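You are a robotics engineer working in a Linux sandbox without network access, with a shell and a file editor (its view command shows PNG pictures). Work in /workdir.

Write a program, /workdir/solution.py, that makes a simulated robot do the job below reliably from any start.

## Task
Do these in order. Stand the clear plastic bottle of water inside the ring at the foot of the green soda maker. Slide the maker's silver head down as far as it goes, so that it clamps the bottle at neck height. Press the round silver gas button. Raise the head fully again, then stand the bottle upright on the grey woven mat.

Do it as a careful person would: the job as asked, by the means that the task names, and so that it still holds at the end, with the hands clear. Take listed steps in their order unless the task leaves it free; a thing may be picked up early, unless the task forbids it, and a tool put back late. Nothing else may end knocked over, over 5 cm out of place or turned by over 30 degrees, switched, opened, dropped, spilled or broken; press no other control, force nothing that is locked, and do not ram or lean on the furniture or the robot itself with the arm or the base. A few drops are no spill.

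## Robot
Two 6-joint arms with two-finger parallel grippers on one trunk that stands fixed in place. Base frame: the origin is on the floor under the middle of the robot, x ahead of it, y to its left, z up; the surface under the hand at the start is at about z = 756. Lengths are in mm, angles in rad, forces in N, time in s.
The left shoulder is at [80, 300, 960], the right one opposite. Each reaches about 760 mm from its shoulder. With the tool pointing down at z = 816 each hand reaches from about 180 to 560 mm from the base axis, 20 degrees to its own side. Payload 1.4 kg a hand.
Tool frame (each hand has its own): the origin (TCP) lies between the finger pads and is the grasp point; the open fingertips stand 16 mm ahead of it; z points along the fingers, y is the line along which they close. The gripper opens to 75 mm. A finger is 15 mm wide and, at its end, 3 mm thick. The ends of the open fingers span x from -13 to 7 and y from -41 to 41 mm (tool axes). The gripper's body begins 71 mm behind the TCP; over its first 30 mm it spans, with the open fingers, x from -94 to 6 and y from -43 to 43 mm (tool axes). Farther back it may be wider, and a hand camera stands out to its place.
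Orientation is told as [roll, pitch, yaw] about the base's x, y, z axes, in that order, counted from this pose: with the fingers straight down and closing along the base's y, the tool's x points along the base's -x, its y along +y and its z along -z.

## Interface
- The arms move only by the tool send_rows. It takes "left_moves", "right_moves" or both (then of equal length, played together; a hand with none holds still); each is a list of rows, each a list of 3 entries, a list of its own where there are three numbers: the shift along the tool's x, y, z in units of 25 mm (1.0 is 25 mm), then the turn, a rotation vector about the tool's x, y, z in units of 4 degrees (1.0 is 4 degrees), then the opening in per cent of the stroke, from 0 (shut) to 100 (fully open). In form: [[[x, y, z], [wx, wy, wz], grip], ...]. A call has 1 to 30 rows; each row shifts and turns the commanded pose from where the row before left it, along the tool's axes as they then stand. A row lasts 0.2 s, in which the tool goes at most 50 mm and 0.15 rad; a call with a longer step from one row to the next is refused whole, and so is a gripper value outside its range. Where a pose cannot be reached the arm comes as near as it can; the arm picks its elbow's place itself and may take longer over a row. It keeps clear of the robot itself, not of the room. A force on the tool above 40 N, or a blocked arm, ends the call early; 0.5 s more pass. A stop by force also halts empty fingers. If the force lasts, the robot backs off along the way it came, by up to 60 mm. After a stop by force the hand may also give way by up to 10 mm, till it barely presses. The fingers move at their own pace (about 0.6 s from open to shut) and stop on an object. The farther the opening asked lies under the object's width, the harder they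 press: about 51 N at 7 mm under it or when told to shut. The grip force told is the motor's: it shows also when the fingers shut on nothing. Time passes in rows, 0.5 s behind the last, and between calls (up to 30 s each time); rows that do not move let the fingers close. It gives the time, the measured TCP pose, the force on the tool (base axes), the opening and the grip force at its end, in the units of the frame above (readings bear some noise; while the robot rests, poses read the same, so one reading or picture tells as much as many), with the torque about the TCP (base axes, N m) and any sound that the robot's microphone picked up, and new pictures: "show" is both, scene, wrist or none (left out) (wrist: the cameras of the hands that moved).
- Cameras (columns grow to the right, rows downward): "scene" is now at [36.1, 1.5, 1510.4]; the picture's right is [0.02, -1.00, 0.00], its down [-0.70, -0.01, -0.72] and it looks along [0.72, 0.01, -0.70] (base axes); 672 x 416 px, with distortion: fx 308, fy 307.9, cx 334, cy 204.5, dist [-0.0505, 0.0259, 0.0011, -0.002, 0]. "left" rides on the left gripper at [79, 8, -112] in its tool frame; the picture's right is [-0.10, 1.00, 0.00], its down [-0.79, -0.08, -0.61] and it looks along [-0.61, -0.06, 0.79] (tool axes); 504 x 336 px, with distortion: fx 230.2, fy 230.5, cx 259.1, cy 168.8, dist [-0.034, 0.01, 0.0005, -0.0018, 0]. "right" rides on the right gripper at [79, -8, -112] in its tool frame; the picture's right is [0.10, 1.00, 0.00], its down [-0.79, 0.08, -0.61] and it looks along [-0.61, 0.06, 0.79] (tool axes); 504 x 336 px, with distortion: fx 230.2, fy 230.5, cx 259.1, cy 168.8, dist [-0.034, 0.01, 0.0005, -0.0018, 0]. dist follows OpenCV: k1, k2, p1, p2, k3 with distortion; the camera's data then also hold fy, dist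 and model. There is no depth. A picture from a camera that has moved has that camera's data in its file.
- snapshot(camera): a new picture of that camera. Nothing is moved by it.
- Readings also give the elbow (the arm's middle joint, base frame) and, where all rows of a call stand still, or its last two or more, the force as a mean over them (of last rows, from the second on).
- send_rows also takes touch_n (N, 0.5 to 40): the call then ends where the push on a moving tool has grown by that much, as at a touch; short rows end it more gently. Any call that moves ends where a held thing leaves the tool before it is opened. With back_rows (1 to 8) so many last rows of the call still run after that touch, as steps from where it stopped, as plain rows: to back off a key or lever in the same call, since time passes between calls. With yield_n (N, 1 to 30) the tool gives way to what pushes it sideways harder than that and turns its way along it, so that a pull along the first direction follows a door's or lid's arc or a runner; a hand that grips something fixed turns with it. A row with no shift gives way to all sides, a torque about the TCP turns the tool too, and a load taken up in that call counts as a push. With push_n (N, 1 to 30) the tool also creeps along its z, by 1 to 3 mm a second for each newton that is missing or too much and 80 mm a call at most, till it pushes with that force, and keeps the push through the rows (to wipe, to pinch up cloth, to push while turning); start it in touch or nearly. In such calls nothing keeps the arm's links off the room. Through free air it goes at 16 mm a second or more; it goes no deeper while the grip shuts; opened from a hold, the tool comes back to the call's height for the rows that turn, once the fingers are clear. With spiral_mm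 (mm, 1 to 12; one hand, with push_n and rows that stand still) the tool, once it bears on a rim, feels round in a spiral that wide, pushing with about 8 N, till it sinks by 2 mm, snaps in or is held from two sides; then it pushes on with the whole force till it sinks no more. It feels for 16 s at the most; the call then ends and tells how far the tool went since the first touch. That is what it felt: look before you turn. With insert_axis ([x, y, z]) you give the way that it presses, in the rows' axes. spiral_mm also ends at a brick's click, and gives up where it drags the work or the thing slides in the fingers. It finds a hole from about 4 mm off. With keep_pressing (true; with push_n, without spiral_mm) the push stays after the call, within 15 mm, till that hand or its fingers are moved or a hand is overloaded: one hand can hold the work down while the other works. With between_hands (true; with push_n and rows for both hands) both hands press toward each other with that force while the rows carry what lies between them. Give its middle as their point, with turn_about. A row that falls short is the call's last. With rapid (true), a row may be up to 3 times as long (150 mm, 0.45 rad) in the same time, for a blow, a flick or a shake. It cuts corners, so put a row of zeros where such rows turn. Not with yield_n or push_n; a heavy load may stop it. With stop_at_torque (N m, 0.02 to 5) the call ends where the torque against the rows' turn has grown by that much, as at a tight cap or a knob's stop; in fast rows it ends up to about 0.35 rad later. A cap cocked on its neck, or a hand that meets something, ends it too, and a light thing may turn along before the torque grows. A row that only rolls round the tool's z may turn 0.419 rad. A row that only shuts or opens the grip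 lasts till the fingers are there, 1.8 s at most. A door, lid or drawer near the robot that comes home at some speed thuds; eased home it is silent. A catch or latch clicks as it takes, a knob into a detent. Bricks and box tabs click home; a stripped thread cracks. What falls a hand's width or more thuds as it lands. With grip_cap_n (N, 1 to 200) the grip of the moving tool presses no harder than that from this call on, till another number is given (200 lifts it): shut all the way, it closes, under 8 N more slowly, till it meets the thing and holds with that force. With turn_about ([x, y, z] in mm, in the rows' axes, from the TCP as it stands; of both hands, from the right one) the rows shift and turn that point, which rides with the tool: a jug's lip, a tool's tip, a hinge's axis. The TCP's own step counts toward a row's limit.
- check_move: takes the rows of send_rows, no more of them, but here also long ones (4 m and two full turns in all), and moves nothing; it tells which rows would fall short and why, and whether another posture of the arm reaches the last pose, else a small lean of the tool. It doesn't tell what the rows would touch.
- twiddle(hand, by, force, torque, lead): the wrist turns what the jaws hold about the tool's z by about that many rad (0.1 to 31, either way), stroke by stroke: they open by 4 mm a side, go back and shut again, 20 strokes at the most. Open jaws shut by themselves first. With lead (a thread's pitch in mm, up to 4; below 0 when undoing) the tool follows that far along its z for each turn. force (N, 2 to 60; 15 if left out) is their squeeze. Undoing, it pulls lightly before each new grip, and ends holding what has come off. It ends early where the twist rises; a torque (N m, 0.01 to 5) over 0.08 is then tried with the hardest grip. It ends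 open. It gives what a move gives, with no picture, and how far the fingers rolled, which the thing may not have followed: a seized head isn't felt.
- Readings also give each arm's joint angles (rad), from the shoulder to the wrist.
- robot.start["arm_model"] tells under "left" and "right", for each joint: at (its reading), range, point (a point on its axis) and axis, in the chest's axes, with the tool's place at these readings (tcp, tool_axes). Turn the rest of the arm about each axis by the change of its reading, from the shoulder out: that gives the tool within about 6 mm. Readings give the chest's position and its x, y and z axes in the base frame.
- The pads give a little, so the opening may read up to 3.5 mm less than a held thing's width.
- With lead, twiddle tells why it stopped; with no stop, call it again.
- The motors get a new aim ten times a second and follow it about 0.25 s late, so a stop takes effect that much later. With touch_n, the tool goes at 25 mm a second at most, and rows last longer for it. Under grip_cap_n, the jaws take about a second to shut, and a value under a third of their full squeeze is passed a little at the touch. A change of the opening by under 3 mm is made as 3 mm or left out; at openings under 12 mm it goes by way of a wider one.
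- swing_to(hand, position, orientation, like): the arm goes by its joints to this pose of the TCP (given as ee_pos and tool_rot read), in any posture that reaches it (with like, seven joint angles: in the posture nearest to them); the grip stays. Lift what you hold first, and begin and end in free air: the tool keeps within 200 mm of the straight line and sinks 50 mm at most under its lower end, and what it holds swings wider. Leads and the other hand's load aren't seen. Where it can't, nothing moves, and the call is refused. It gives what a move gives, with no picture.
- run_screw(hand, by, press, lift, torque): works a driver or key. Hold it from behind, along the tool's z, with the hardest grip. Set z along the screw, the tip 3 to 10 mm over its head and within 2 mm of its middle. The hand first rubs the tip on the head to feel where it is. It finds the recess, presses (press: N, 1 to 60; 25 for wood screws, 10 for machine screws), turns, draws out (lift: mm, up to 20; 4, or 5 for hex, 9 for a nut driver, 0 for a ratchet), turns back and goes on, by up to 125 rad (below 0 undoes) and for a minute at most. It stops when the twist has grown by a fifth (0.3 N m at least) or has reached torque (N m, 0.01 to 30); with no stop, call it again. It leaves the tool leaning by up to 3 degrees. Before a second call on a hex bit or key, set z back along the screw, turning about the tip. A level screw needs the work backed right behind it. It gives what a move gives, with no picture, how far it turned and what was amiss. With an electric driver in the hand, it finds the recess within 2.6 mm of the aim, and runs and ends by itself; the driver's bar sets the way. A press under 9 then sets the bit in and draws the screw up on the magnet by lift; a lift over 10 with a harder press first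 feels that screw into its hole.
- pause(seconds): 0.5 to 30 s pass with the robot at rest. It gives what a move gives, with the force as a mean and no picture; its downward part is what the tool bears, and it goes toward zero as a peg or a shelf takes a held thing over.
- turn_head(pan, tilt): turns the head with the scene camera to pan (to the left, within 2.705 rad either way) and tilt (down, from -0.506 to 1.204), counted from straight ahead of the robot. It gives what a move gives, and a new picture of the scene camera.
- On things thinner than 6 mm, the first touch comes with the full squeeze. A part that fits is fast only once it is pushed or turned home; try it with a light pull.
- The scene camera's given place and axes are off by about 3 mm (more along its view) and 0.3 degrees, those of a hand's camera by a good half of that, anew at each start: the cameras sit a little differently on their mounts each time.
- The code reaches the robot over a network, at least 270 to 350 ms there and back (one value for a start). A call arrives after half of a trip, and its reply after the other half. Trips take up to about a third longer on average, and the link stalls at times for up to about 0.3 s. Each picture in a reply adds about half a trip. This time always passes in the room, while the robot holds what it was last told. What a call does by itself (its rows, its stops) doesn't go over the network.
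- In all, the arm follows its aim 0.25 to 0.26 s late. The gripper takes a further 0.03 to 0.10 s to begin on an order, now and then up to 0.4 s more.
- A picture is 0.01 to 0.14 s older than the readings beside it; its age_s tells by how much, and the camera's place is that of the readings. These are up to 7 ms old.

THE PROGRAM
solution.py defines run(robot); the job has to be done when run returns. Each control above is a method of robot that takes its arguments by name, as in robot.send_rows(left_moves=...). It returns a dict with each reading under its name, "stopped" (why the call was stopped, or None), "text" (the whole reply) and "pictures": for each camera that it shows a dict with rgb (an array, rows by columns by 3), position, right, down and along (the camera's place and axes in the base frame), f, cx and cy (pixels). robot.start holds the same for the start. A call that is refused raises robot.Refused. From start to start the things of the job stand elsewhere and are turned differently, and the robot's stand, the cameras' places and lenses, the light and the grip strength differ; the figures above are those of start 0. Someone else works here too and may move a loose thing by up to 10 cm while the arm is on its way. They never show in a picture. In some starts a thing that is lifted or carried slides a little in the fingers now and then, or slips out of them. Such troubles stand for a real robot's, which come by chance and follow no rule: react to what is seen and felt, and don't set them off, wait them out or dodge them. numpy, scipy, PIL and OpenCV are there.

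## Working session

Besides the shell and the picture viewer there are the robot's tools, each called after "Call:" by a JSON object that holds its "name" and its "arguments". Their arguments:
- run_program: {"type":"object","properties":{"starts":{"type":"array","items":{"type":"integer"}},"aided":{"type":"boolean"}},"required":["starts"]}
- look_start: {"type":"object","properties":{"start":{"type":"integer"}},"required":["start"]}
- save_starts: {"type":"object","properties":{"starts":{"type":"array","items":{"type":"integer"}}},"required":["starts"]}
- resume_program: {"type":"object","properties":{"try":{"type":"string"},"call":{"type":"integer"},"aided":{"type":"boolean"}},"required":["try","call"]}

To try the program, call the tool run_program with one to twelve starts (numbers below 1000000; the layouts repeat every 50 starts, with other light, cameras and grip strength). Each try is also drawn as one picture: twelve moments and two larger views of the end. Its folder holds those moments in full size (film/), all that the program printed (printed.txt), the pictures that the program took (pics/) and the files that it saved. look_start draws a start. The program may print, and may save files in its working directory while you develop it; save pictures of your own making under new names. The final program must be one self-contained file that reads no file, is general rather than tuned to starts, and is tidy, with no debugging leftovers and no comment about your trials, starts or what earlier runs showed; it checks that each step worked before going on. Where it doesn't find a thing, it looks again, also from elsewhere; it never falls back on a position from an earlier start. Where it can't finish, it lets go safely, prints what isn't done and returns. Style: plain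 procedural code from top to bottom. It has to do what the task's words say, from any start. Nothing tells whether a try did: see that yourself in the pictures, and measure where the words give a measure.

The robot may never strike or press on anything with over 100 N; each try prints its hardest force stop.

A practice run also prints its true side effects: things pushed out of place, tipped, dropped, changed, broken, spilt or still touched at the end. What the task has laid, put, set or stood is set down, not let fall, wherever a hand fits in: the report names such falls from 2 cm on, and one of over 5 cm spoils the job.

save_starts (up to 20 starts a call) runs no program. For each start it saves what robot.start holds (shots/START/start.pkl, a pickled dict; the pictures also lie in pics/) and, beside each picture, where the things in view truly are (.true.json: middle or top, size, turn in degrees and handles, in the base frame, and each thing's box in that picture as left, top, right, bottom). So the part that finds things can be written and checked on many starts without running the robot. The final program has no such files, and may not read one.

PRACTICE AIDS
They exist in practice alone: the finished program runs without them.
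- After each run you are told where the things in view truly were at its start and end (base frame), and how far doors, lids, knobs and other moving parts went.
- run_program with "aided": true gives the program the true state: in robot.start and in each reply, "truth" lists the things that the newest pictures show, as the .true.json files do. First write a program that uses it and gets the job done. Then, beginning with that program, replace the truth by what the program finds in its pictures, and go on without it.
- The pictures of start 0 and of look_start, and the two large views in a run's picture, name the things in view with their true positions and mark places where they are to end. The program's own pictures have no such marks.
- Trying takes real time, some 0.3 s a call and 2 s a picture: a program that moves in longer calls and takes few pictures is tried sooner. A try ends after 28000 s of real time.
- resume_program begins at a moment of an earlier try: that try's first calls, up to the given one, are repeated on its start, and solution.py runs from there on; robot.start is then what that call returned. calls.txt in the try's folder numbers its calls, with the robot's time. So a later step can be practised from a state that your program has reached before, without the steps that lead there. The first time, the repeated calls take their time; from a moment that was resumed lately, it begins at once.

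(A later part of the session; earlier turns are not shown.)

```bash
cd /workdir; ls; ls dev; wc -l src/*.py; cat dev/z64.py; cat dev/z63.py
```

```text
build.py
dev
pics
runs
shots
solution.py
src
src_v1
src_v10
src_v2
src_v3
src_v4
src_v5
src_v6
src_v7
src_v8
src_v9
start0
v
b1.py
b2.py
b3.py
cases_hand.pkl
cases_mat.pkl
cases_scene.pkl
d1.py
e1.py
e2.py
e3.py
ed.py
errs.py
exp.py
fit1.pkl
g1.py
g2.py
g3.py
g4.py
geo.py
gt12.pkl
headonly.py
kin.py
mock.py
mont.py
p1.py
replay.py
rl.py
s1.py
s2.py
s3.py
s4.py
sol.py
t1.py
t2.py
t3.py
t4.py
t5.py
t6.py
t7.py
t8.py
tab.py
txt.py
v2.py
v3.py
v4.py
v5.py
v6.py
vh.py
vis.py
vs.py
wall.py
x1.py
x2.py
x3.py
x4.py
x5.py
x6.py
x7.py
xlib.py
y1.py
y2.py
y3.py
y4.py
y5.py
y6.py
z1.py
z10.py
z11.py
z12.py
z13.py
z14.py
z15.py
z16.py
z2.py
z20.py
z21.py
z22.py
z23.py
z24.py
z25.py
z26.py
z27.py
z28.py
z29.py
z3.py
z30.py
z31.py
z32.py
z33.py
z34.py
z35.py
z36.py
z37.py
z38.py
z39.py
z4.py
z40.py
z41.py
z5.py
z50.py
z51.py
z52.py
z53.py
z54.py
z55.py
z6.py
z60.py
z61.py
z62.py
z63.py
z64.py
z7.py
z8.py
z9.py
   63 src/a_head.py
  274 src/b_see.py
  275 src/c_arm.py
  657 src/d_job.py
   43 src/z_dbg.py
   34 src/z_probe.py
 1346 total
import os
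from rl import *
C=[]
for run in range(26,60):
    for f in folder(run):
        if not os.path.exists(f+'/log.pkl'): continue
        L=load(f); P={}; last={}
        for e,r,T in walk(L):
            if e[0]!='note': continue
            _,k,tag,a,m=e
            if tag=='sight':
                h=a['hand']
                if h not in P: P[h]=pictures(f,L,h)
                if k in P[h] and h in last: C.append(dict(f=f.split('/')[-1],k=k,arm=dict(a,shift=last[h][0],turn=last[h][1],reply={n:v for n,v in r.items() if n.startswith(h)}),out=(a['shift'],a['turn']),pic=P[h][k],**m))
                if m['ok']: last[h]=a['shift'],a['turn']
            elif a: last[a['hand']]=a['shift'],a['turn']
pickle.dump(C,open('cases_sight.pkl','wb'))
B=[c for c in C if c['foot'] is not None]; M=[c for c in C if c['foot'] is None]
print(len(B),len(M))
q=[0,1,2,5,10,25,50,90]
np.set_printoptions(precision=2)
print('both',np.percentile([c['score'] for c in B],q),'\nbottle',np.percentile([c['bscore'] for c in B],q),'\nmaker',np.percentile([c['score'] for c in M],q))
np.set_printoptions(precision=0)
for c in C:
    d=c['out'][0]-c['arm']['shift']
    if not c['ok'] or (c['foot'] is not None and (c['bscore']<0.27 or np.linalg.norm(d)>17)): print(c['f'],c['k'],c['arm']['hand'][0],'was',c['arm']['sighted'],'ok',c['ok'],'%.2f %.2f'%(c['score'],c['bscore']),d,sol.turn_between(c['arm']['turn'],c['out'][1])/DEG)
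from rl import *
f=folder(sys.argv[1],sys.argv[2])[0]; L=load(f); ks=list(map(int,sys.argv[3:])); out=[]
for e,r,T in walk(L):
    if e[0]=='note' and e[2]=='sight' and e[1] in ks:
        a=dict(e[3],reply=r); m=e[4]; p=pic(pictures(f,L,a['hand']),e[1]); v=sol.hand_view(a,p)
        im=cv2.resize(p['rgb'],None,fx=1.5,fy=1.5,interpolation=cv2.INTER_CUBIC); im2=im.copy()
        for o,c in ((sol.maker_outline(v['position'],m['maker'],step=5),(0,255,0)),)+(((sol.bottle_outline(v['position'],m['foot'],step=2),(255,0,0)),) if m['foot'] is not None else ()):
            for q in sol.project(v,o[:,:3]): cv2.circle(im2,(int(q[0]*1.5+.25),int(q[1]*1.5+.25)),1,c,-1)
        cv2.putText(im,str(e[1]),(10,30),0,1,(255,255,0),2); out.append(np.hstack([im,im2]))
cv2.imwrite('../v/a.png',np.vstack(out)[...,::-1])
```

```bash
cd /workdir; cat src/a_head.py src/b_see.py
```

```text
"""Fizz a bottle of water in the soda maker, then stand it on the mat.

The head camera finds the maker, the bottle and the mat by fitting outlines to picture edges.
The same fit in a hand's camera tells where that hand truly is, as its readings are off.
Lengths are in mm, angles in rad, forces in N.
"""
import contextlib
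import functools
import itertools
import warnings

import cv2
import numpy as np
from scipy.ndimage import gaussian_filter
from scipy.spatial.transform import Rotation

UP = np.array([0.0, 0.0, 1.0])
DEG = np.pi / 180
RNG = np.random.default_rng(0)
TABLE = 756.5

# The maker in its own frame: origin in the middle of the ring, x toward the column.
# Each part is a rounded block: middle x, half length, half width, corner radius, bottom, top.
FOOT = (53, 115, 65, 42, -20, 0)
COLUMN = (118, 44.5, 50, 28.5, 0, 370)
HEAD = (12.5, 60, 44.5, 30, 286, 329.5)
BUTTON = (118, 19.5, 19.5, 19.4, 370, 377)
HEAD_TRAVEL = 58
SEAT = TABLE - FOOT[4]

# The bottle's wall from the bottom up: height, radius.
BOTTLE = ((5, 39), (150, 39.5), (199, 22), (225, 21.7))
NECK = 211
BOTTLE_WEIGHT = 6.2

# Handling it: the neck sits near the fingertips and leans back, so that the hand passes under the head.
GRIP_AHEAD = 3
LEAN = 6.5 * DEG
HOVER = 14
FOOT_BERTH = 104
BUTTON_BERTH = 38
TIP_BELOW_TCP = 10

# The arm's six driven joints: their range, kept short of singular poses, their stiffness in N mm per rad,
# and how far friction leaves them behind. Under a load the hand sags by FLEX mm per N more than the motors read.
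# No push is harder than HARDEST. The robot takes a hand for blocked that ends a call well over TETHER from its command.
LOWEST = np.array([-2.58, -1.53, 0.45, -1.53, -1.4, -2.06])
HIGHEST = np.array([2.58, 2.05, 3.05, 1.53, 1.4, 2.06])
STIFFNESS = np.array([80e3, 80e3, 80e3, 11e3, 11e3, 11e3])
FRICTION = np.array([3, 9, 9, 6, 4, 2]) / 1000
FLEX = 0.4
HARDEST = 36
TETHER = 80

# The arm's links, its parking posture, and the room that the hand keeps from the trunk and above the maker's head.
SHOULDER_OUT, UPPER_ARM, FOREARM, ELBOW_BEND, WRIST = 20, 264, 252.3, 0.24, 73.9
WRIST_TO_TCP = np.array([43.6, 0, 166.6])
FINGERS_DOWN = np.diag([-1.0, 1.0, -1.0])
FOLDED = [-0.35, 1.6, 0.3, 0, 0]
HAND_CAMERA = np.array([79, 0, -125])
TRUNK_CORNER = np.array([200, 460, 935])
SAFE_HEIGHT = 1115


# ---------------------------------------------------------------- pictures

def turn_by(vector):
    return Rotation.from_rotvec(vector).as_matrix()


def heading(azimuth):
    return np.array([np.cos(azimuth), np.sin(azimuth), 0.0])


def project(picture, points):
    d = points - picture["position"]
    depth = np.maximum(d @ picture["along"], 1e-3)
    x = np.clip(d @ picture["right"] / depth, -2, 2)
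    y = np.clip(d @ picture["down"] / depth, -2, 2)
    k1, k2, p1, p2, k3 = picture["dist"]
    r = x * x + y * y
    s = 1 + r * (k1 + r * (k2 + r * k3))
    u = picture["cx"] + picture["f"] * (x * s + 2 * p1 * x * y + p2 * (r + 2 * x * x))
    v = picture["cy"] + picture["fy"] * (y * s + 2 * p2 * x * y + p1 * (r + 2 * y * y))
    return np.stack([u, v], -1).astype(np.float32)


def values_at(picture, image, points):
    """The image's values at a two-dimensional array of points, zero outside the picture."""
    return cv2.remap(image.astype(np.float32), project(picture, points), None, cv2.INTER_LINEAR)


def level_grid(z, step):
    """Points that cover the robot's reach at one height."""
    x, y = np.meshgrid(np.arange(100, 900, step), np.arange(-700, 800, step))
    return np.dstack([x, y, np.full(x.shape, z)]).astype(float)


def colours(picture):
    return gaussian_filter(picture["rgb"].astype(np.float32), (0.7, 0.7, 0)).transpose(2, 0, 1)


def saturation(picture):
    rgb = colours(picture)
    return (rgb.max(0) - rgb.min(0)) / (rgb.max(0) + 10)


def edge_field(picture, blur=0.8, glints=1):
    """Edge directions as doubled-angle vectors, near length one however faint the edge is.
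    Highlights narrower than glints pixels are left out."""
    red, green, blue = picture["rgb"].astype(np.float32).transpose(2, 0, 1)
    grey = cv2.morphologyEx(gaussian_filter((red + green + blue) / 3, 0.4), cv2.MORPH_OPEN, np.ones((1, glints)))
    field = 0
    for layers in ([grey], [red - green, (red + green) / 2 - blue]):
        slopes = [gaussian_filter(a, blur, (0, 1)) + 1j * gaussian_filter(a, blur, (1, 0)) for a in layers]
        energy = sum(np.abs(s) ** 2 for s in slopes).astype(np.float32)
        contrast = cv2.dilate(energy, np.ones((3, 3))) + 3 * np.median(energy) + 1e-6
        field = field + sum(s * s for s in slopes) / contrast
    return np.dstack([field.real, field.imag]).astype(np.float32) / 2


def fit_outline(picture, field, outline, pivot, spread, samples=4000, kept=120):
    """Shift an outline (rows of point and tangent) and turn it about the pivot till it lies on edges.
    spread holds the likely size of the shift and turn. Returns shift, rotation and score."""
    pixels = project(picture, outline[:, :3])
    outline = outline[((pixels > 0) & (pixels < field.shape[1::-1])).all(1)]
    if len(outline) < 20:
        return np.zeros(3), np.eye(3), 0.0
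    along = project(picture, outline[:, :3] + outline[:, 3:]) - project(picture, outline[:, :3])
    doubled = 2 * np.arctan2(along[:, 0], -along[:, 1])
    normals = np.c_[np.cos(doubled), np.sin(doubled)].ravel() / len(outline)

    def scores(tries):
        moves = tries * spread
        points = (outline[:, :3] - pivot) @ turn_by(-moves[:, 3:]) + pivot + moves[:, None, :3]
        return values_at(picture, field, points).reshape(len(tries), -1) @ normals - 0.003 * (tries ** 2).sum(1)

    tries = RNG.normal(size=(samples, 6)) * np.greater(spread, 0)
    score = np.concatenate([scores(part) for part in np.array_split(tries, samples // 2000 + 1)])
    best = np.argsort(-score)[:kept]
    tries, score = tries[best], score[best]
    for generation in range(60):
        apart = tries[RNG.integers(kept, size=kept)] - tries[RNG.integers(kept, size=kept)]
        if generation < 30:
            step = 0.1 * (RNG.normal(size=tries.shape) * np.greater(spread, 0) + apart)
        else:
            step = tries[np.argsort(-score)[RNG.integers(kept // 10, size=kept)]] - tries + 0.6 * apart
        fresh = tries + step * RNG.random((kept, 1)) ** 0.5
        fresh_score = scores(fresh)
        better = fresh_score > score
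        tries[better], score[better] = fresh[better], fresh_score[better]
    found = tries[score.argmax()] * spread
    return found[:3], turn_by(found[3:]), score.max()


# ---------------------------------------------------------------- outlines

def placed(outline, origin, rotation):
    return np.c_[outline[:, :3] @ rotation.T + origin, outline[:, 3:] @ rotation.T]


def block_rim(block, step):
    """Evenly spaced points round a block, with their tangents."""
    middle, length, width, radius = block[:4]
    a = np.linspace(0, 2 * np.pi, 81) + 0.01
    x = middle + np.sign(np.cos(a)) * (length - radius) + radius * np.cos(a)
    y = np.sign(np.sin(a)) * (width - radius) + radius * np.sin(a)
    way = np.r_[0, np.cumsum(np.hypot(np.diff(x), np.diff(y)))]
    at = np.arange(0, way[-1], step)
    rim, ahead = (np.c_[np.interp(s, way, x), np.interp(s, way, y)] for s in (at, at + 1))
    return rim, ahead - rim


def inside_block(block, points):
    middle, length, width, radius, bottom, top = block
    corner = np.abs(points[..., :2] - [middle, 0]) - [length - radius, width - radius]
    within = np.linalg.norm(np.maximum(corner, 0), axis=-1) < radius - 1
    return within & (points[..., 2] > bottom + 1) & (points[..., 2] < top - 1)


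def maker_outline(eye, maker, parts=(FOOT, COLUMN, HEAD, BUTTON), step=7):
    """The edges of these parts of the maker that can be seen from the eye."""
    rotation = turn_by(UP * maker["yaw"])
    eye = (eye - maker["seat"]) @ rotation
    blocks = {block: block for block in (FOOT, COLUMN, BUTTON)}
    blocks[HEAD] = HEAD[:4] + (HEAD[4] - maker["drop"], HEAD[5] - maker["drop"])
    rows = []
    for part in parts:
        middle, bottom, top = blocks[part][0], *blocks[part][4:]
        rim, tangents = block_rim(part, step)
        for z in (top,) if part in (COLUMN, BUTTON) else (top, bottom):
            rows += [[*point, z, *tangent, 0] for point, tangent in zip(rim, tangents)]
        rim = block_rim(part, 1)[0]
        bearing = np.angle((rim - eye[:2]) @ [1, 1j] / complex(middle - eye[0], -eye[1]))
        for side in (rim[bearing.argmin()], rim[bearing.argmax()]):
            rows += [[*side, z, 0, 0, 1] for z in np.arange(bottom + step / 2, top, step)]
    rows = np.array(rows)
    to_eye = eye - rows[:, :3]
    to_eye /= np.linalg.norm(to_eye, axis=1, keepdims=True)
    rays = rows[:, None, :3] + to_eye[:, None] * np.geomspace(3, 450, 60)[:, None]
    hidden = np.any([inside_block(block, rays).any(1) for block in blocks.values()], 0)
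    return placed(rows[~hidden], maker["seat"], rotation)


def bottle_outline(eye, foot, axis=UP, up_to=225, step=4):
    """The bottle's outline as seen from the eye, as far as a height on it."""
    rotation = turn_by(np.cross(UP, axis))
    eye = (eye - foot) @ rotation
    facing, distance = np.arctan2(eye[1], eye[0]), np.hypot(eye[0], eye[1])
    rows = []
    for (z0, r0), (z1, r1) in zip(BOTTLE, BOTTLE[1:]):
        slope = (r1 - r0) / (z1 - z0)
        grazing = (r0 + slope * (eye[2] - z0)) / distance
        for side in (-1, 1) if abs(grazing) < 1 else ():
            out = heading(facing + side * np.arccos(grazing))
            rows += [[*(out * (r0 + slope * (z - z0)) + UP * z), *(out * slope + UP)]
                     for z in np.arange(z0 + step / 2, z1, step)]
    for (z, radius), span in ((BOTTLE[0], 1.5), (BOTTLE[-1], np.pi)):
        rows += [[*(heading(a) * radius + UP * z), *heading(a + np.pi / 2)]
                 for a in facing + np.linspace(-span, span, int(2.5 * span * radius / step))]
    rows = np.array(rows)
    return placed(rows[rows[:, 2] <= up_to], foot, rotation)


# ---------------------------------------------------------------- finding things with the head camera

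def fit_maker(picture, field, maker, reach, parts=(FOOT, COLUMN, HEAD, BUTTON)):
    """The maker's place within about reach of a guess, and the fit's score."""
    outline = maker_outline(picture["position"], maker, parts)
    shift, rotation, score = fit_outline(picture, field, outline, maker["seat"], [reach, reach, 0, 0, 0, reach / 100])
    return dict(maker, seat=maker["seat"] + shift, yaw=maker["yaw"] + np.arctan2(rotation[1, 0], rotation[0, 0])), score


def find_maker(picture, drop):
    """Start from the near end of each large green patch. None if no patch fits."""
    red, green, blue = colours(picture)
    grid = level_grid(TABLE + 10, 4)
    mask = values_at(picture, (green - np.maximum(red, 0.9 * blue)) / (green + red + 20), grid) > 0.04
    mask = cv2.morphologyEx(mask.astype(np.uint8), cv2.MORPH_OPEN, np.ones((3, 3)))
    count, labels, stats, _ = cv2.connectedComponentsWithStats(mask)
    field, fits = edge_field(picture), []
    for label in [k for k in range(1, count) if stats[k, cv2.CC_STAT_AREA] > 400]:
        away = grid[labels == label] - picture["position"]
        distance = np.hypot(away[:, 0], away[:, 1])
        front = away[distance < distance.min() + 25].mean(0)
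        bearing = np.arctan2(front[1], front[0])
        seat = np.r_[(picture["position"] + front + 50 * heading(bearing))[:2], SEAT]
        for yaw in bearing + np.array([-25, 0, 25]) * DEG:
            fits.append(fit_maker(picture, field, dict(seat=seat, yaw=yaw, drop=drop), 15))
    if not fits:
        return None
    maker, score = fit_maker(picture, field, max(fits, key=lambda fit: fit[1])[0], 4)
    print("maker score", score)  #DBG
    return maker if score > 0.25 else None


def head_drop(picture, maker):
    """How far the maker's head stands below its highest place."""
    field, fits = edge_field(picture), []
    maker = fit_maker(picture, field, maker, 2, (FOOT, COLUMN, BUTTON))[0]
    for drop in np.linspace(0, HEAD_TRAVEL, 4):
        outline = maker_outline(picture["position"], dict(maker, drop=drop), (HEAD,), 3)
        shift, _, score = fit_outline(picture, field, outline, maker["seat"], [0, 0, 10, 0, 0, 0], 500, 30)
        fits.append((score, drop - shift[2]))
    return max(fits)[1]


def fit_bottle(picture, field, foot, reach, lean=0.0, axis=UP, up_to=225):
    """The bottle's foot and axis near a guess, and the fit's score. The foot's height is taken as known."""
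    outline = bottle_outline(picture["position"], foot, axis, up_to)
    shift, rotation, score = fit_outline(picture, field, outline, foot, [reach, reach, 0, lean, lean, 0], 3000, 60)
    return foot + shift, rotation @ axis, score


def on_table(picture, grid):
    """Which points of a level grid lie within the red tablecloth."""
    red, green, blue = colours(picture)
    cloth = values_at(picture, (red > 1.4 * green + 10) & (blue > 0.9 * green), grid) > 0.5
    cloth = cv2.morphologyEx(cloth.astype(np.uint8), cv2.MORPH_OPEN, np.ones((5, 5)))
    if cloth.any():
        cloth = cv2.fillConvexPoly(cloth, cv2.convexHull(cv2.findNonZero(cloth)), 1)
    return cloth > 0


def weave(picture, blur):
    """How much fine texture the picture shows."""
    grey = picture["rgb"].astype(np.float32).mean(2)
    return gaussian_filter(np.abs(gaussian_filter(grey, 0.7) - gaussian_filter(grey, 2)) / (grey + 20), blur)


def veil(picture, feet):
    """How far colour and weave are washed out within a bottle's shape at each of these places."""
    vivid = np.minimum(np.maximum(saturation(picture) / 0.45, weave(picture, 1.3) / 0.03), 1)
    away = (feet - picture["position"]) * [1, 1, 0]
    away /= np.linalg.norm(away, axis=2, keepdims=True)
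    across = np.cross(UP, away)
    inside = [feet + UP * z + across * w for z in (0, 50, 100, 150) for w in (-25, 0, 25)]
    outside = [feet + UP * z + across * w for z in (0, 50, 100, 150) for w in (-54, 54)] + [feet - away * 58] * 3
    inside, outside = (np.mean([values_at(picture, vivid, points) for points in side], 0) for side in (inside, outside))
    return outside - inside


def find_bottle(picture, near=None):
    """Where the bottle stands on the table: a washed-out shape with its outline. None if nowhere.
    Against the weave the outline is faint, which will do near a place where the bottle is expected."""
    grid = level_grid(TABLE, 6)
    in_view = np.ones(picture["rgb"].shape[:2])
    likely = on_table(picture, grid) & (values_at(picture, in_view, grid + UP * NECK) > 0.5)
    if near is not None:
        likely &= np.linalg.norm((grid - near)[..., :2], axis=2) < 160
    washed = veil(picture, grid) * likely
    peaks = (washed == cv2.dilate(washed, np.ones((9, 9)))) & (washed > 0.1)
    field, fits = edge_field(picture), []
    for guess in grid[peaks][np.argsort(-washed[peaks])[:8]]:
        foot, _, score = fit_bottle(picture, field, guess, 12)
        fits.append((score + 0.4 * veil(picture, foot[None, None]).item(), score, foot))
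    print("bottle scores", [(round(float(f[0]), 2), round(float(f[1]), 2)) for f in sorted(fits, key=lambda f: -f[0])[:3]])  #DBG
    merit, score, foot = max(fits, key=lambda fit: fit[0], default=(0, 0, None))
    return foot if score > 0.33 or (near is not None and merit > 0.33) else None


def woven(picture):
    """Where the picture shows grey weave."""
    return (saturation(picture) < 0.25) & (weave(picture, 2.5) > 0.012)


def find_mat(picture):
    """Points on the woven patch within the tablecloth, and how far each lies from its edge. None if there is none."""
    grid = level_grid(TABLE + 3, 4)
    mask = (values_at(picture, woven(picture), grid) > 0.5) & on_table(picture, grid)
    mask = cv2.morphologyEx(mask.astype(np.uint8), cv2.MORPH_CLOSE, np.ones((3, 3)))
    depth = 4 * cv2.distanceTransform(np.pad(mask, 1), cv2.DIST_L2, 5)[1:-1, 1:-1]
    if depth.max() < 65:
        return None
    labels = cv2.connectedComponents((depth > 55).astype(np.uint8))[1]
    inner = labels == labels.flat[depth.argmax()]
    return grid[inner], depth[inner]
```

```bash
cd /workdir; cat src/c_arm.py
```

```text
# ---------------------------------------------------------------- the arm's geometry

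def aim(azimuth, dip=0.0, roll=0.0):
    """The tool's axes with the fingers along an azimuth, dipped below the level and rolled."""
    return turn_by(UP * azimuth) @ turn_by([0, dip - np.pi / 2, 0]) @ FINGERS_DOWN @ turn_by(UP * roll)


def azimuth_of(rotation):
    return np.arctan2(rotation[1, 2], rotation[0, 2])


def turn_between(first, second):
    return Rotation.from_matrix(first.T @ second).as_rotvec()


def pose_at(arm, joints):
    """The tool's position and axes, as the motors read them, at these joint angles."""
    out = heading(joints[0])
    side = np.cross(UP, out)
    upper, fore, link = (out * np.sin(a) + UP * np.cos(a) for a in np.cumsum(joints[1:4]) - [0, ELBOW_BEND, 0])
    z = link * np.cos(joints[4]) + side * np.sin(joints[4])
    x = turn_by(z * joints[5]) @ np.cross(side, link)
    rotation = np.c_[x, np.cross(z, x), z]
    wrist = arm["shoulder"] + SHOULDER_OUT * out + UPPER_ARM * upper + FOREARM * fore + WRIST * link
    return wrist + rotation @ WRIST_TO_TCP, rotation


def joints_for(arm, position, rotation):
    """The joint angles at which the motors read this pose, or come nearest to it, with the elbow up."""
    x, _, z = rotation.T
    wrist = position - rotation @ WRIST_TO_TCP - arm["shoulder"]
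    bearing = np.arctan2(wrist[1], wrist[0])
    out = heading(bearing)
    side = np.cross(UP, out)
    link = z - side * (z @ side)
    link /= np.linalg.norm(link)
    ahead, above = (wrist - WRIST * link) @ out - SHOULDER_OUT, (wrist - WRIST * link)[2]
    cosine = (ahead ** 2 + above ** 2 - UPPER_ARM ** 2 - FOREARM ** 2) / (2 * UPPER_ARM * FOREARM)
    bend = np.clip(np.arccos(np.clip(cosine, -1, 1)), LOWEST[2] - ELBOW_BEND, HIGHEST[2] - ELBOW_BEND)
    lean = np.arctan2(ahead, above) - np.arctan2(FOREARM * np.sin(bend), UPPER_ARM + FOREARM * np.cos(bend))
    pitch = (np.arctan2(link @ out, link[2]) - lean - bend - ELBOW_BEND + np.pi) % (2 * np.pi) - np.pi
    unrolled = np.cross(side, link)
    roll = np.arctan2(np.cross(unrolled, x) @ z, unrolled @ x)
    return np.array([bearing, lean, bend + ELBOW_BEND, pitch, np.arcsin(np.clip(z @ side, -1, 1)), roll])


def per_newton(arm, joints):
    """What the soft joints must be told on top, for the tool to push upward with one newton."""
    heights = np.array([pose_at(arm, joints + step)[0][2] for step in 1e-4 * np.eye(6)])
    return (heights - pose_at(arm, joints)[0][2]) / 1e-4 / STIFFNESS


def read_pose(arm):
    position, angles = (arm["reply"][arm["hand"] + name] for name in ("_ee_pos", "_tool_rot"))
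    return np.array(position), Rotation.from_euler("xyz", angles).as_matrix() @ FINGERS_DOWN


def corrected(arm, pose):
    """Where the tool truly is when the motors read this pose."""
    return pose[0] + arm["shift"] - UP * FLEX * arm["load"], arm["turn"] @ pose[1]


def true_pose(arm):
    return corrected(arm, read_pose(arm))


def wanted_pose(arm):
    return corrected(arm, pose_at(arm, arm["want"]))


def joints_to_reach(arm, position, rotation, load=0.0):
    return joints_for(arm, position - arm["shift"] + UP * FLEX * load, arm["turn"].T @ rotation)


def cramping(position, rotation):
    """How far the hand's camera comes into the room that the robot keeps free round its trunk."""
    return (TRUNK_CORNER - abs(position + rotation @ HAND_CAMERA)).min()


def strain(arm, position, rotation, load=0.0, shove=0.0):
    """Zero for an easy pose. It grows toward the ends of the joints' range, near the trunk, and where a lasting load
    or a brief shove makes the arm trail its command so far that the robot would take it for blocked."""
    joints = joints_to_reach(arm, position, rotation)
    told = joints + (load + shove) * per_newton(arm, joints) if load or shove else joints
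    reached = pose_at(arm, joints)[0]
    room = np.minimum([joints, told] - LOWEST, HIGHEST - [joints, told]).min()
    missed = np.linalg.norm(reached + arm["shift"] - position)
    trail, true_trail = np.linalg.norm(pose_at(arm, told)[0] - [reached, position], axis=1) if load else (0, 0)
    outstretched = np.linalg.norm((position - arm["shoulder"])[:2]) - 660 if load else 0
    blocked = max(0, trail - 52) / 5 + max(0, trail - 64) + max(0, true_trail - arm["tether"])
    blocked += 100 * max(0, abs(told - joints)[1] - 0.16)
    stiff = 30 * max(0, 0.15 - room) + 200 * max(0, 0.03 - room)
    return stiff + blocked + (missed + max(0, cramping(position, rotation), outstretched)) / 3


# ---------------------------------------------------------------- moving

def new_arm(robot, hand, side):
    """An arm's state. shift and turn correct its readings, and hold tells how the bottle sits in its fingers."""
    arm = dict(robot=robot, hand=hand, side=side, reply=robot.start, grip=100, tether=TETHER,
               shoulder=np.array(robot.start["chest position"]) + [60, -300 * side, 0],
               shift=np.zeros(3), turn=np.eye(3), sighted=False, parked=False, clicked=False, hold=None)
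    start_from(arm, joints_for(arm, *read_pose(arm)))
    return arm


def start_from(arm, joints):
    """want is where the joints are to be, and sent is what they were told: that, plus load, trim and drag."""
    arm.update(want=joints, sent=joints, load=0.0, trim=np.zeros(6), drag=np.zeros(6))


def swing(arm, joints):
    """Go to these joint angles outright, so that the robot's command and the one kept here agree."""
    position, rotation = pose_at(arm, joints)
    with warnings.catch_warnings():
        warnings.simplefilter("ignore")
        angles = Rotation.from_matrix(rotation @ FINGERS_DOWN).as_euler("xyz")
    arm["reply"] = arm["robot"].swing_to(hand=arm["hand"], position=position.tolist(), orientation=angles.tolist())
    start_from(arm, joints)


def rows_between(arm, first, last):
    for count in range(1, 200):
        poses = [pose_at(arm, joints) for joints in np.linspace(first, last, count + 1)]
        steps = [((b[0] - a[0]) @ a[1], turn_between(a[1], b[1])) for a, b in zip(poses, poses[1:])]
        if all(np.linalg.norm(shift) < 48 and np.linalg.norm(turn) < 0.145 for shift, turn in steps):
            break
    return [[(shift / 25).tolist(), (turn / (4 * DEG)).tolist(), arm["grip"]] for shift, turn in steps]


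def play(*parts):
    """Command one arm or both, each given with a list of joint angles, a row each.
    Raises RuntimeError if the robot stops."""
    rows = {}
    for arm, path in parts:
        path = np.clip([arm["sent"], *path], LOWEST, HIGHEST)
        rows[arm["hand"]] = [row for first, last in zip(path, path[1:]) for row in rows_between(arm, first, last)]
        arm.update(sent=path[-1], parked=False)
    count = max(map(len, rows.values()))
    for arm, _ in parts:
        rows[arm["hand"]] += [[[0, 0, 0], [0, 0, 0], arm["grip"]]] * (count - len(rows[arm["hand"]]))
    for k in range(0, count, 30):
        reply = parts[0][0]["robot"].send_rows(**{hand + "_moves": rows[hand][k:k + 30] for hand in rows}, show="none")
        for arm, _ in parts:
            arm.update(reply=reply, clicked=arm["clicked"] or "heard: click" in reply["text"])
            note("play", arm)  #DBG
            if reply["stopped"]:
                start_from(arm, joints_for(arm, *read_pose(arm)))
        if reply["stopped"]:
            raise RuntimeError(reply["stopped"])


def follow(arm, poses, load=None, trim=None):
    """Lead the tool through true poses while the load it is to bear and the joints' trim change evenly.
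    Each joint is led by its friction, and eased at the end, where friction helps to bear the load.
    Where the arm can't fold far enough or nears the trunk, the fingers dip."""
    loads = np.linspace(arm["load"], arm["load"] if load is None else load, len(poses) + 1)[1:]
    trims = np.linspace(arm["trim"], arm["trim"] if trim is None else trim, len(poses) + 1)[1:]
    want, drag, path = arm["want"], arm["drag"], []
    for (position, rotation), load, trim in zip(poses, loads, trims):
        across, last, last_drag = np.cross(UP, rotation[:, 2]), want, drag
        for dip in np.arange(0, 30) * DEG:
            dipped = turn_by(across * dip) @ rotation
            want = joints_to_reach(arm, position, dipped, load)
            drag = np.clip(last_drag + 3 * (want - last), -FRICTION, FRICTION)
            told = want + load * per_newton(arm, want) + trim + drag
            if (np.abs([want, told]) < HIGHEST - 0.01)[:, 2:].all() and cramping(position, dipped) < 0:
                break
        else:
            raise RuntimeError("the arm can't fold that far")
        path.append(told)
    if load > 0:
        path += [told, told, told - drag * (drag * per_newton(arm, want) > 0)]
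    arm.update(want=want, load=load, trim=trim, drag=drag)
    play((arm, path))


def move(arm, position, rotation=None, load=None, step=30):
    """Go straight to a true pose. The trim fits one place only, so it fades on a long way."""
    start, start_rotation = wanted_pose(arm)
    turn = np.zeros(3) if rotation is None else turn_between(start_rotation, rotation)
    way = np.linalg.norm(position - start)
    change = 0 if load is None else abs(load - arm["load"])
    count = int(max(way / step, np.linalg.norm(turn) / 0.12, change / 1.2)) + 2
    shares = np.linspace(0, 1, count + 1)[1:]
    poses = [(start + (position - start) * share, start_rotation @ turn_by(turn * share)) for share in shares]
    follow(arm, poses, load, arm["trim"] * (way < 45 and change == 0))


def settle(arm, within=1.5):
    """Trim out what friction and load keep the joints short of their aim."""
    for _ in range(3):
        (position, rotation), (goal, goal_rotation) = read_pose(arm), pose_at(arm, arm["want"])
        askew = np.linalg.norm(turn_between(rotation, goal_rotation))
        if np.linalg.norm(position - goal) < within and askew < within * 0.7 * DEG:
            return
        short = arm["want"] - joints_for(arm, position, rotation)
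        arm["drag"] = np.clip(arm["drag"] + 1.5 * short, -FRICTION, FRICTION)
        follow(arm, [wanted_pose(arm)] * 2, trim=np.clip(arm["trim"] + 0.7 * short, -0.04, 0.04))


def set_grip(arm, grip):
    if grip != arm["grip"]:
        arm["grip"] = grip
        play((arm, [arm["sent"]] * 3))


def push(arm, direction, stroke, force, helpers=()):
    """Push straight up (1) or down (-1) from about touching, a little harder each time, while a helper bears down.
    Tells whether it came to an end within the stroke: a click, or a stop that the hardest push doesn't move.
    The robot cuts a hard push short, so a stroke may take several."""
    position, rotation = wanted_pose(arm)
    start, height, arm["load"] = position[2], position[2], 0.0
    rests = [(helper, helper["want"] + helper["trim"], per_newton(helper, helper["want"])) for helper in helpers]
    for _ in range(16):
        arm["want"] = joints_to_reach(arm, np.r_[position[:2], height], rotation)
        ramp = np.linspace(2.5, force, int(force / 5) + 2)
        loads = np.r_[ramp[1:], [force] * 4, ramp[-2::-1]]
        with contextlib.suppress(RuntimeError):
            play((arm, arm["want"] + arm["trim"] + np.outer(direction * loads, per_newton(arm, arm["want"]))),
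                 *[(helper, rest - np.outer(1 + 0.55 * loads, upward)) for helper, rest, upward in rests])
        height, before = true_pose(arm)[0][2], height
        gone, gained = direction * (height - start), direction * (height - before)
        note("push", arm, force=force, gone=gone, clicked=arm["clicked"], stop=arm["reply"]["stopped"], hp=[true_pose(h)[0] for h in helpers])  #DBG
        if arm["clicked"] or (force == HARDEST and gained < 1):
            return True
        if gone > stroke + 15:
            break
        force = min(force + 3 * (gained < 15), HARDEST)
    return False


def park(arm):
    """Fold the arm high up and turn it to its own side, out of the picture."""
    if arm["parked"]:
        return
    if read_pose(arm)[0][2] < 1050:
        play((arm, [arm["sent"] - [0, 0.7, 0, 0, 0, 0]]))
    play((arm, [np.r_[arm["sent"][0], FOLDED]]))
    swing(arm, np.r_[-0.8 * arm["side"], FOLDED])
    arm["parked"] = True


def overhead(position, rotation):
    """The pose at the safe height over a pose. The fingers dip little there, or it would be out of reach."""
    excess = max(0, -np.arcsin(rotation[2, 2]) - 12 * DEG)
    raised = turn_by(excess * heading(azimuth_of(rotation) - np.pi / 2)) @ rotation
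    return np.r_[position[:2], max(position[2], SAFE_HEIGHT)], raised


def travel(arms, arm, position, rotation):
    """Bring a hand over a pose at the safe height, with the other of these arms parked."""
    for other in arms:
        if other is not arm:
            park(other)
    above, rotation = overhead(position, rotation)
    if arm["parked"]:
        arm["want"] = joints_to_reach(arm, above, rotation)
        play((arm, [np.r_[arm["want"][0], FOLDED], arm["want"]]))
    else:
        here, here_rotation = wanted_pose(arm)
        move(arm, *overhead(np.r_[here[:2], max(here[2], above[2])], here_rotation))
        move(arm, above, rotation)


def back_off(arm, distance):
    position, rotation = wanted_pose(arm)
    move(arm, position - distance * heading(azimuth_of(rotation)), load=0.0, step=15)


def withdraw(arm):
    move(arm, *overhead(*wanted_pose(arm)))
    park(arm)
```

```bash
cd /workdir; sed -n 1,340p src/d_job.py
```

```text
# ---------------------------------------------------------------- keeping track of things and hands

def on_maker(maker, x, y, z):
    return maker["seat"] + turn_by(UP * maker["yaw"]) @ [x, y, z]


def in_makers_frame(maker, points):
    return (points - maker["seat"]) @ turn_by(UP * maker["yaw"])


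def from_foot(maker, point):
    """The level way from the core of the maker's foot to a point."""
    x, y, _ = in_makers_frame(maker, point)
    middle, length, width, radius = FOOT[:4]
    x, y = np.clip([x, y], [middle - length + radius, radius - width], [middle + length - radius, width - radius])
    return (point - on_maker(maker, x, y, 0)) * [1, 1, 0]


def standing_at(maker, point):
    """The point on the maker's foot or on the table under a point."""
    return np.r_[point[:2], SEAT if np.linalg.norm(from_foot(maker, point)) < FOOT[3] else TABLE]


def look(world, *pan_tilt):
    """The head camera's picture, as the head stands or turned anew, with the camera at its true height."""
    robot = world["robot"]
    reply = robot.turn_head(pan=pan_tilt[0], tilt=pan_tilt[1]) if pan_tilt else robot.snapshot(camera="scene")
    picture = reply["pictures"]["scene"]
    return dict(picture, position=picture["position"] + UP * world["eye_rise"])


def look_toward(world, point):
    return look(world, float(np.arctan2(point[1], point[0])), 0.95)


def look_for(world, name, find, toward=None):
    """What find returns for a picture. The head looks toward a point first, then all round."""
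    found = None if toward is None else find(look_toward(world, toward))
    for pan, tilt in ((0, 0.9), (0.6, 0.9), (-0.6, 0.9), (0.3, 0.7), (-0.3, 0.7), (0.3, 1.1), (-0.3, 1.1)):
        if found is None:
            found = find(look(world, pan, tilt))
    if found is None:
        raise RuntimeError(f"{name} is nowhere in sight")
    return found


def refind_maker(picture, last):
    """The maker at its last place or elsewhere, or None. Its head's drop stands unless the picture clearly differs."""
    field = edge_field(picture)
    maker, score = fit_maker(picture, field, last, 5, (FOOT, COLUMN, BUTTON))
    maker = maker if score > 0.35 else find_maker(picture, last["drop"])
    if maker is None:
        return None
    drop = head_drop(picture, maker)
    if abs(drop - last["drop"]) > 15:
        maker["drop"] = np.clip(drop, 0, HEAD_TRAVEL)
    maker = fit_maker(picture, field, maker, 2)[0]
    note("maker", None, maker=maker, score=score, drop=drop)  #DBG
    return maker


def refind_bottle(picture, world, faint=True):
    """The standing bottle's foot at its last place or elsewhere, or None. With faint, a weak outline nearby will do."""
    field, maker = edge_field(picture), world["maker"]
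    foot, _, score = fit_bottle(picture, field, standing_at(maker, world["bottle"]), 10)
    foot = foot if score > 0.33 else find_bottle(picture)
    if foot is None and faint:
        foot = find_bottle(picture, world["bottle"])
    if foot is not None and standing_at(maker, foot)[2] != foot[2]:
        foot = fit_bottle(picture, field, standing_at(maker, foot), 12)[0]
    note("bottle", None, foot=foot, score=score)  #DBG
    return foot


def track_maker(world):
    last = world["maker"]
    world["maker"] = look_for(world, "the soda maker", lambda picture: refind_maker(picture, last), last["seat"])
    return world["maker"]


def track_bottle(world):
    seat = world["maker"]["seat"]
    world["bottle"] = look_for(world, "the bottle", lambda picture: refind_bottle(picture, world), seat)
    return world["bottle"]


def on_mat(world, foot):
    """Whether there is weave all round the near side of a bottle that stands here."""
    picture = look_toward(world, foot)
    around = foot + 60 * np.array([[heading(np.arctan2(foot[1], foot[0]) + a) for a in np.linspace(1.6, 4.7, 20)]])
    note("mat", None, foot=foot, woven=values_at(picture, woven(picture), around).mean())  #DBG
    return values_at(picture, woven(picture), around).mean() > 0.9


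def hand_picture(arm):
    return arm["robot"].snapshot(camera=arm["hand"])["pictures"][arm["hand"]]


def hand_view(arm, picture):
    """The hand's picture with its camera put where it is held to truly be."""
    axes = {name: arm["turn"] @ picture[name] for name in ("right", "down", "along")}
    return dict(picture, **axes, position=true_pose(arm)[0] + arm["turn"] @ (picture["position"] - read_pose(arm)[0]))


def fit_hand(arm, picture, field, maker, foot, reach, angle, samples, back=0):
    """The arm with the correction under which its picture best shows these things, and the fit's score.
    The search turns the hand about a point that lies back behind the TCP."""
    view, (position, axes) = hand_view(arm, picture), true_pose(arm)
    outlines = [] if maker is None else [maker_outline(view["position"], maker, step=5)]
    outlines += [] if foot is None else [bottle_outline(view["position"], foot, step=2)]
    lever, spread = back * axes[:, 2], [reach] * 3 + [angle] * 3
    shift, rotation, score = fit_outline(view, field, np.vstack(outlines), position - lever, spread, samples)
    return dict(arm, shift=arm["shift"] + (lever - shift) @ rotation - lever, turn=rotation.T @ arm["turn"]), score


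def sight(arm, picture, maker, foot=None):
    """Correct the hand's true place from how its camera sees the maker and the standing bottle.
    A first sighting searches widely. The bottle has the last word on the shift, and a large change
    takes a clear fit. Tells whether it worked."""
    guess, searches = arm, [(2.0, 12, 0.08, 60000, 200), (1.0, 7, 0.03, 15000), (0.8, 2.5, 0.01, 3000)]
    for blur, *search in searches[1:] if arm["sighted"] else searches:
        guess, score = fit_hand(guess, picture, edge_field(picture, blur, 9), maker, foot, *search)
    bottle_score = 0  #DBG
    fits = score > 0.24
    if foot is not None:
        guess, bottle_score = fit_hand(guess, picture, edge_field(picture, 1.3, 5), None, foot, 3, 0, 2000)
        fits = score > 0.19 and bottle_score > 0.21
    arm["sighted"] = fits and np.linalg.norm(guess["shift"] - arm["shift"]) < (75 if score > 0.33 else 28)
    note("sight", guess, score=score, bscore=bottle_score, maker=maker, foot=foot, ok=arm["sighted"])  #DBG
    if arm["sighted"]:
        arm.update(shift=guess["shift"], turn=guess["turn"])
    return arm["sighted"]


def home_in(arm, position, rotation, within, maker, foot=None):
    """Go to a pose and sight the hand there, again while that changes its place by much."""
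    for _ in range(3):
        move(arm, position, rotation, step=20)
        before = arm["shift"]
        if sight(arm, hand_picture(arm), maker, foot) and np.linalg.norm(arm["shift"] - before) < within:
            return
    raise RuntimeError("the hand's camera can't confirm where the hand is")


def crowding(maker, point, azimuth):
    """Zero where a level hand at the point is well clear of the maker's head and column."""
    x, y, _ = in_makers_frame(maker, point - np.outer(np.arange(0, 300, 30), heading(azimuth))).T
    return max(0, 125 - np.hypot(x - np.clip(x, 0, COLUMN[0]), y).min()) / 10


def hiding(point, azimuth):
    """Zero where a level hand at the point leaves what it holds in sight of the head camera."""
    return max(0, 45 - abs(azimuth - np.arctan2(point[1], point[0])) / DEG) / 3


def best_approach(arm, maker, point, dip, back, load=0.0, shove=0.0, roll=0.0,
                  slant=45, leeway=25, lower=0, avoid=None):
    """The cost, azimuth and dip of the easiest way to a point from a stand-off back behind it.
    The hand comes from its own side of the maker, within leeway degrees of a slant to the maker's axis.
    Its fingers may dip more than asked, or up to lower degrees less. avoid gives a further cost."""
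    options = []
    for off in np.arange(-leeway, leeway + 1, 5):
        azimuth = maker["yaw"] + arm["side"] * (slant + off) * DEG
        for extra in sorted(range(-lower, 21, 2), key=abs):
            rotation, dipped = (aim(azimuth, dip + more * DEG, roll * arm["side"]) for more in (extra, extra + 10))
            stand_off = point - back * heading(azimuth)
            reach = min(strain(arm, stand_off, rotation), strain(arm, stand_off, dipped) + 1)
            reach += strain(arm, point, rotation, load, shove)
            cost = abs(off) / 25 + abs(extra) / 5 + reach + (avoid(point, azimuth) if avoid else 0)
            options.append((cost, azimuth, dip + extra * DEG))
            if cost - reach > min(options)[0] or reach < 0.01:
                break
    return min(options)


def face_maker(arms, arm, maker):
    """Give a hand its first sighting, well clear of the maker's head."""
    if not arm["sighted"]:
        point = on_maker(maker, 0, 0, HEAD[5] + 15 - maker["drop"])
        _, azimuth, dip = best_approach(arm, maker, point, 10 * DEG, 130)
        position, rotation = point - 130 * heading(azimuth), aim(azimuth, dip)
        travel(arms, arm, position, rotation)
        home_in(arm, position, rotation, 20, maker)


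def best_arm(arms, maker, plan):
    """The arm whose plan, a cost first, is cheapest, and the rest of that plan. One at work is preferred.
    The choice stands once that hand has been sighted, as its error counts in the cost."""
    while True:
        (cost, *rest), arm = min(((plan(arm), arm) for arm in arms), key=lambda it: it[0][0] + 2 * it[1]["parked"])
        note("plan", arm, cost=cost, rest=[np.round(r / DEG) if np.ndim(r) == 0 else r.round() for r in rest])  #DBG
        if cost > 35:
            raise RuntimeError("out of both arms' reach")
        if arm["sighted"]:
            return arm, *rest
        face_maker(arms, arm, maker)


# ---------------------------------------------------------------- handling the bottle

def holds_bottle(arm):
    return arm["hold"] is not None and 36 < arm["reply"][arm["hand"] + "_width"] < 50


def held_bottle(arm):
    """The held bottle's foot and axis, from the hand's place and how it sits in the fingers."""
    position, rotation = true_pose(arm)
    return position + rotation @ arm["hold"]["foot"], rotation @ aim(0, arm["hold"]["dip"])[2]


def holding_pose(arm, foot, azimuth, under_head=False):
    """The hand's pose that puts the held bottle's foot at a point. Under the maker's head
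    the neck leans back toward the hand, so that the fingers stay clear."""
    lean = arm["hold"]["lean"] * under_head
    rotation = aim(azimuth, arm["hold"]["dip"] - lean)
    return foot + UP * BOTTLE[0][1] * np.sin(lean) - rotation @ arm["hold"]["foot"], rotation


def bear(arm, foot, azimuth, under_head=False, step=10, within=3):
    """Bring the held bottle's foot to a point. A lift that friction holds back is cut short, and is tried harder.
    If that fails too, this arm's further plans keep to easier postures."""
    for extra in (0, 0.6, 1.2):
        with contextlib.suppress(RuntimeError):
            move(arm, *holding_pose(arm, foot, azimuth, under_head), BOTTLE_WEIGHT + extra, step)
            return settle(arm, within + 5 * extra)
        if not holds_bottle(arm):
            raise RuntimeError("the bottle has left the fingers")
        swing(arm, arm["want"])
    arm["tether"] -= 5
    raise RuntimeError("the arm is blocked")


def plan_taking(arm, maker, foot):
    needs = dict(back=110) if foot[2] == SEAT else dict(back=70, avoid=functools.partial(crowding, maker))
    return best_approach(arm, maker, foot + UP * NECK, -4 * DEG, load=BOTTLE_WEIGHT, leeway=45, **needs)


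def plan_entering(arm, maker, dip=-LEAN):
    neck = maker["seat"] + UP * (NECK + HOVER)
    return best_approach(arm, maker, neck, dip, 110, BOTTLE_WEIGHT, leeway=35, avoid=hiding)[:2]


def take_bottle(arms, arm, world):
    """Close the fingers on the neck of the standing bottle and lift it a little. Returns the hand's azimuth."""
    maker, foot = world["maker"], world["bottle"]
    in_maker = foot[2] == SEAT
    _, azimuth, dip = plan_taking(arm, maker, foot)
    rotation = aim(azimuth, dip)
    neck = foot + UP * NECK - GRIP_AHEAD * heading(azimuth)
    stand_off, close_up = (neck - back * heading(azimuth) for back in (110 if in_maker else 70, 22))
    travel(arms, arm, stand_off, rotation)
    set_grip(arm, 100)
    for position, within, seen in ((stand_off, 14, None if in_maker else foot), (close_up, 8, foot)):
        now = refind_bottle(look(world), world, faint=False)
        if now is not None and np.linalg.norm(now - foot) > 10:
            raise RuntimeError("the bottle has been moved")
        home_in(arm, position, rotation, within, maker, seen)
    move(arm, neck, rotation, step=8)
    settle(arm, 2.5)
    position, rotation = true_pose(arm)
    dip = -np.arcsin(rotation[2, 2])
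    arm["hold"] = dict(foot=(foot - position) @ rotation * [1, 0, 1], dip=dip, lean=LEAN + dip / 3, nudges=0)
    set_grip(arm, 0)
    note("taken", arm, shot=True)  #DBG
    if not holds_bottle(arm):
        raise RuntimeError("the fingers missed the bottle's neck")
    bear(arm, foot + UP * HOVER, azimuth, in_maker, 5)
    check_hold(arm, hand_picture(arm))
    return azimuth


def check_hold(arm, picture):
    """See in the hand's picture that the bottle is still in the fingers, and note how far it has slid."""
    view, (foot, axis) = hand_view(arm, picture), held_bottle(arm)
    field, outline = edge_field(picture, 0.8, 9), bottle_outline(view["position"], foot, axis, step=3)
    shift, _, score = fit_outline(view, field, outline, foot + NECK * axis, [2, 2, 5, 0.03, 0.03, 0])
    note("hold", arm, slid=shift, turned=turn_between(np.eye(3), _) / DEG, score=score, shot=True)  #DBG
    if not holds_bottle(arm):
        raise RuntimeError("the bottle has left the fingers")
    if score > 0.2 and shift[2] < -4:
        arm["hold"]["foot"] = arm["hold"]["foot"] + shift[2] * axis @ true_pose(arm)[1]


def route(maker, start, start_azimuth, goal, azimuth):
    """The bottle's foot and the hand's azimuth along a way low over the table, round the front of the maker's foot."""
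    ends = -in_makers_frame(maker, [start, goal]) @ [1, 1j, 0]
    first, last = np.c_[abs(ends), np.angle(ends), [start_azimuth, azimuth]]
    length = np.hypot(*(last - first)[:2] * [1, abs(ends).mean()])
    count = int(max(length / 14, abs(azimuth - start_azimuth) / 0.06)) + 2
    way = []
    for distance, bearing, azimuth in np.linspace(first, last, count + 1)[1:]:
        foot = np.r_[(maker["seat"] - distance * heading(maker["yaw"] + bearing))[:2], TABLE + HOVER]
        away = from_foot(maker, foot)
        way.append((foot + away * max(0, FOOT_BERTH / (np.linalg.norm(away) + 1e-6) - 1), azimuth))
    return way


def gates(maker, foot, azimuth):
    """Where a route to or from this place may end, each with a cost.
    The ring's gates lie beside the maker's foot, the best one right behind the hand."""
    if foot[2] != SEAT:
        return [(0, foot)]
    return [(abs(off) / 40, foot - 140 * heading(azimuth + off * DEG)) for off in sorted(range(-80, 81, 20), key=abs)
            if np.cos(azimuth + off * DEG - maker["yaw"]) > np.cos(117 * DEG)]


def plan_route(arm, maker, start, start_azimuth, goal, azimuth):
    """The cost of the easiest route between two places, and its first and last gate."""
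    best = np.inf, start, goal
    pairs = itertools.product(gates(maker, start, start_azimuth), gates(maker, goal, azimuth))
    for (leaving, first), (entering, last) in pairs:
        if leaving + entering < best[0]:
            way = route(maker, first, start_azimuth, last, azimuth)
            worst = max(strain(arm, foot + UP * NECK, aim(facing, 6 * DEG), BOTTLE_WEIGHT) for foot, facing in way)
            best = min(best, (leaving + entering + worst / 2, first, last), key=lambda option: option[0])
    return best


def plan_carrying(arm, maker, foot, cost, azimuth, goal):
    """The cost of taking the bottle and carrying it to a goal, given the cost and azimuth there."""
    taking, start_azimuth, _ = plan_taking(arm, maker, foot)
    return [taking + cost + plan_route(arm, maker, foot, start_azimuth, goal, azimuth)[0]]


def carry(arm, maker, goal, azimuth):
    position, rotation = wanted_pose(arm)
    way = route(maker, position + rotation @ arm["hold"]["foot"], azimuth_of(rotation), goal, azimuth)
    follow(arm, [holding_pose(arm, *point) for point in way], trim=np.zeros(6))


def lift_out(arm, maker, gate, azimuth):
    """Take the held bottle off the maker's foot and down to the table's level at a gate."""
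    bear(arm, maker["seat"] + (gate - maker["seat"]) / 3 + UP * HOVER, azimuth, True)
    bear(arm, gate + UP * HOVER, azimuth, within=10)
    bear(arm, np.r_[gate[:2], TABLE + HOVER], azimuth, within=10)


def touch_down(arm, spot, azimuth, under_head=False):
```

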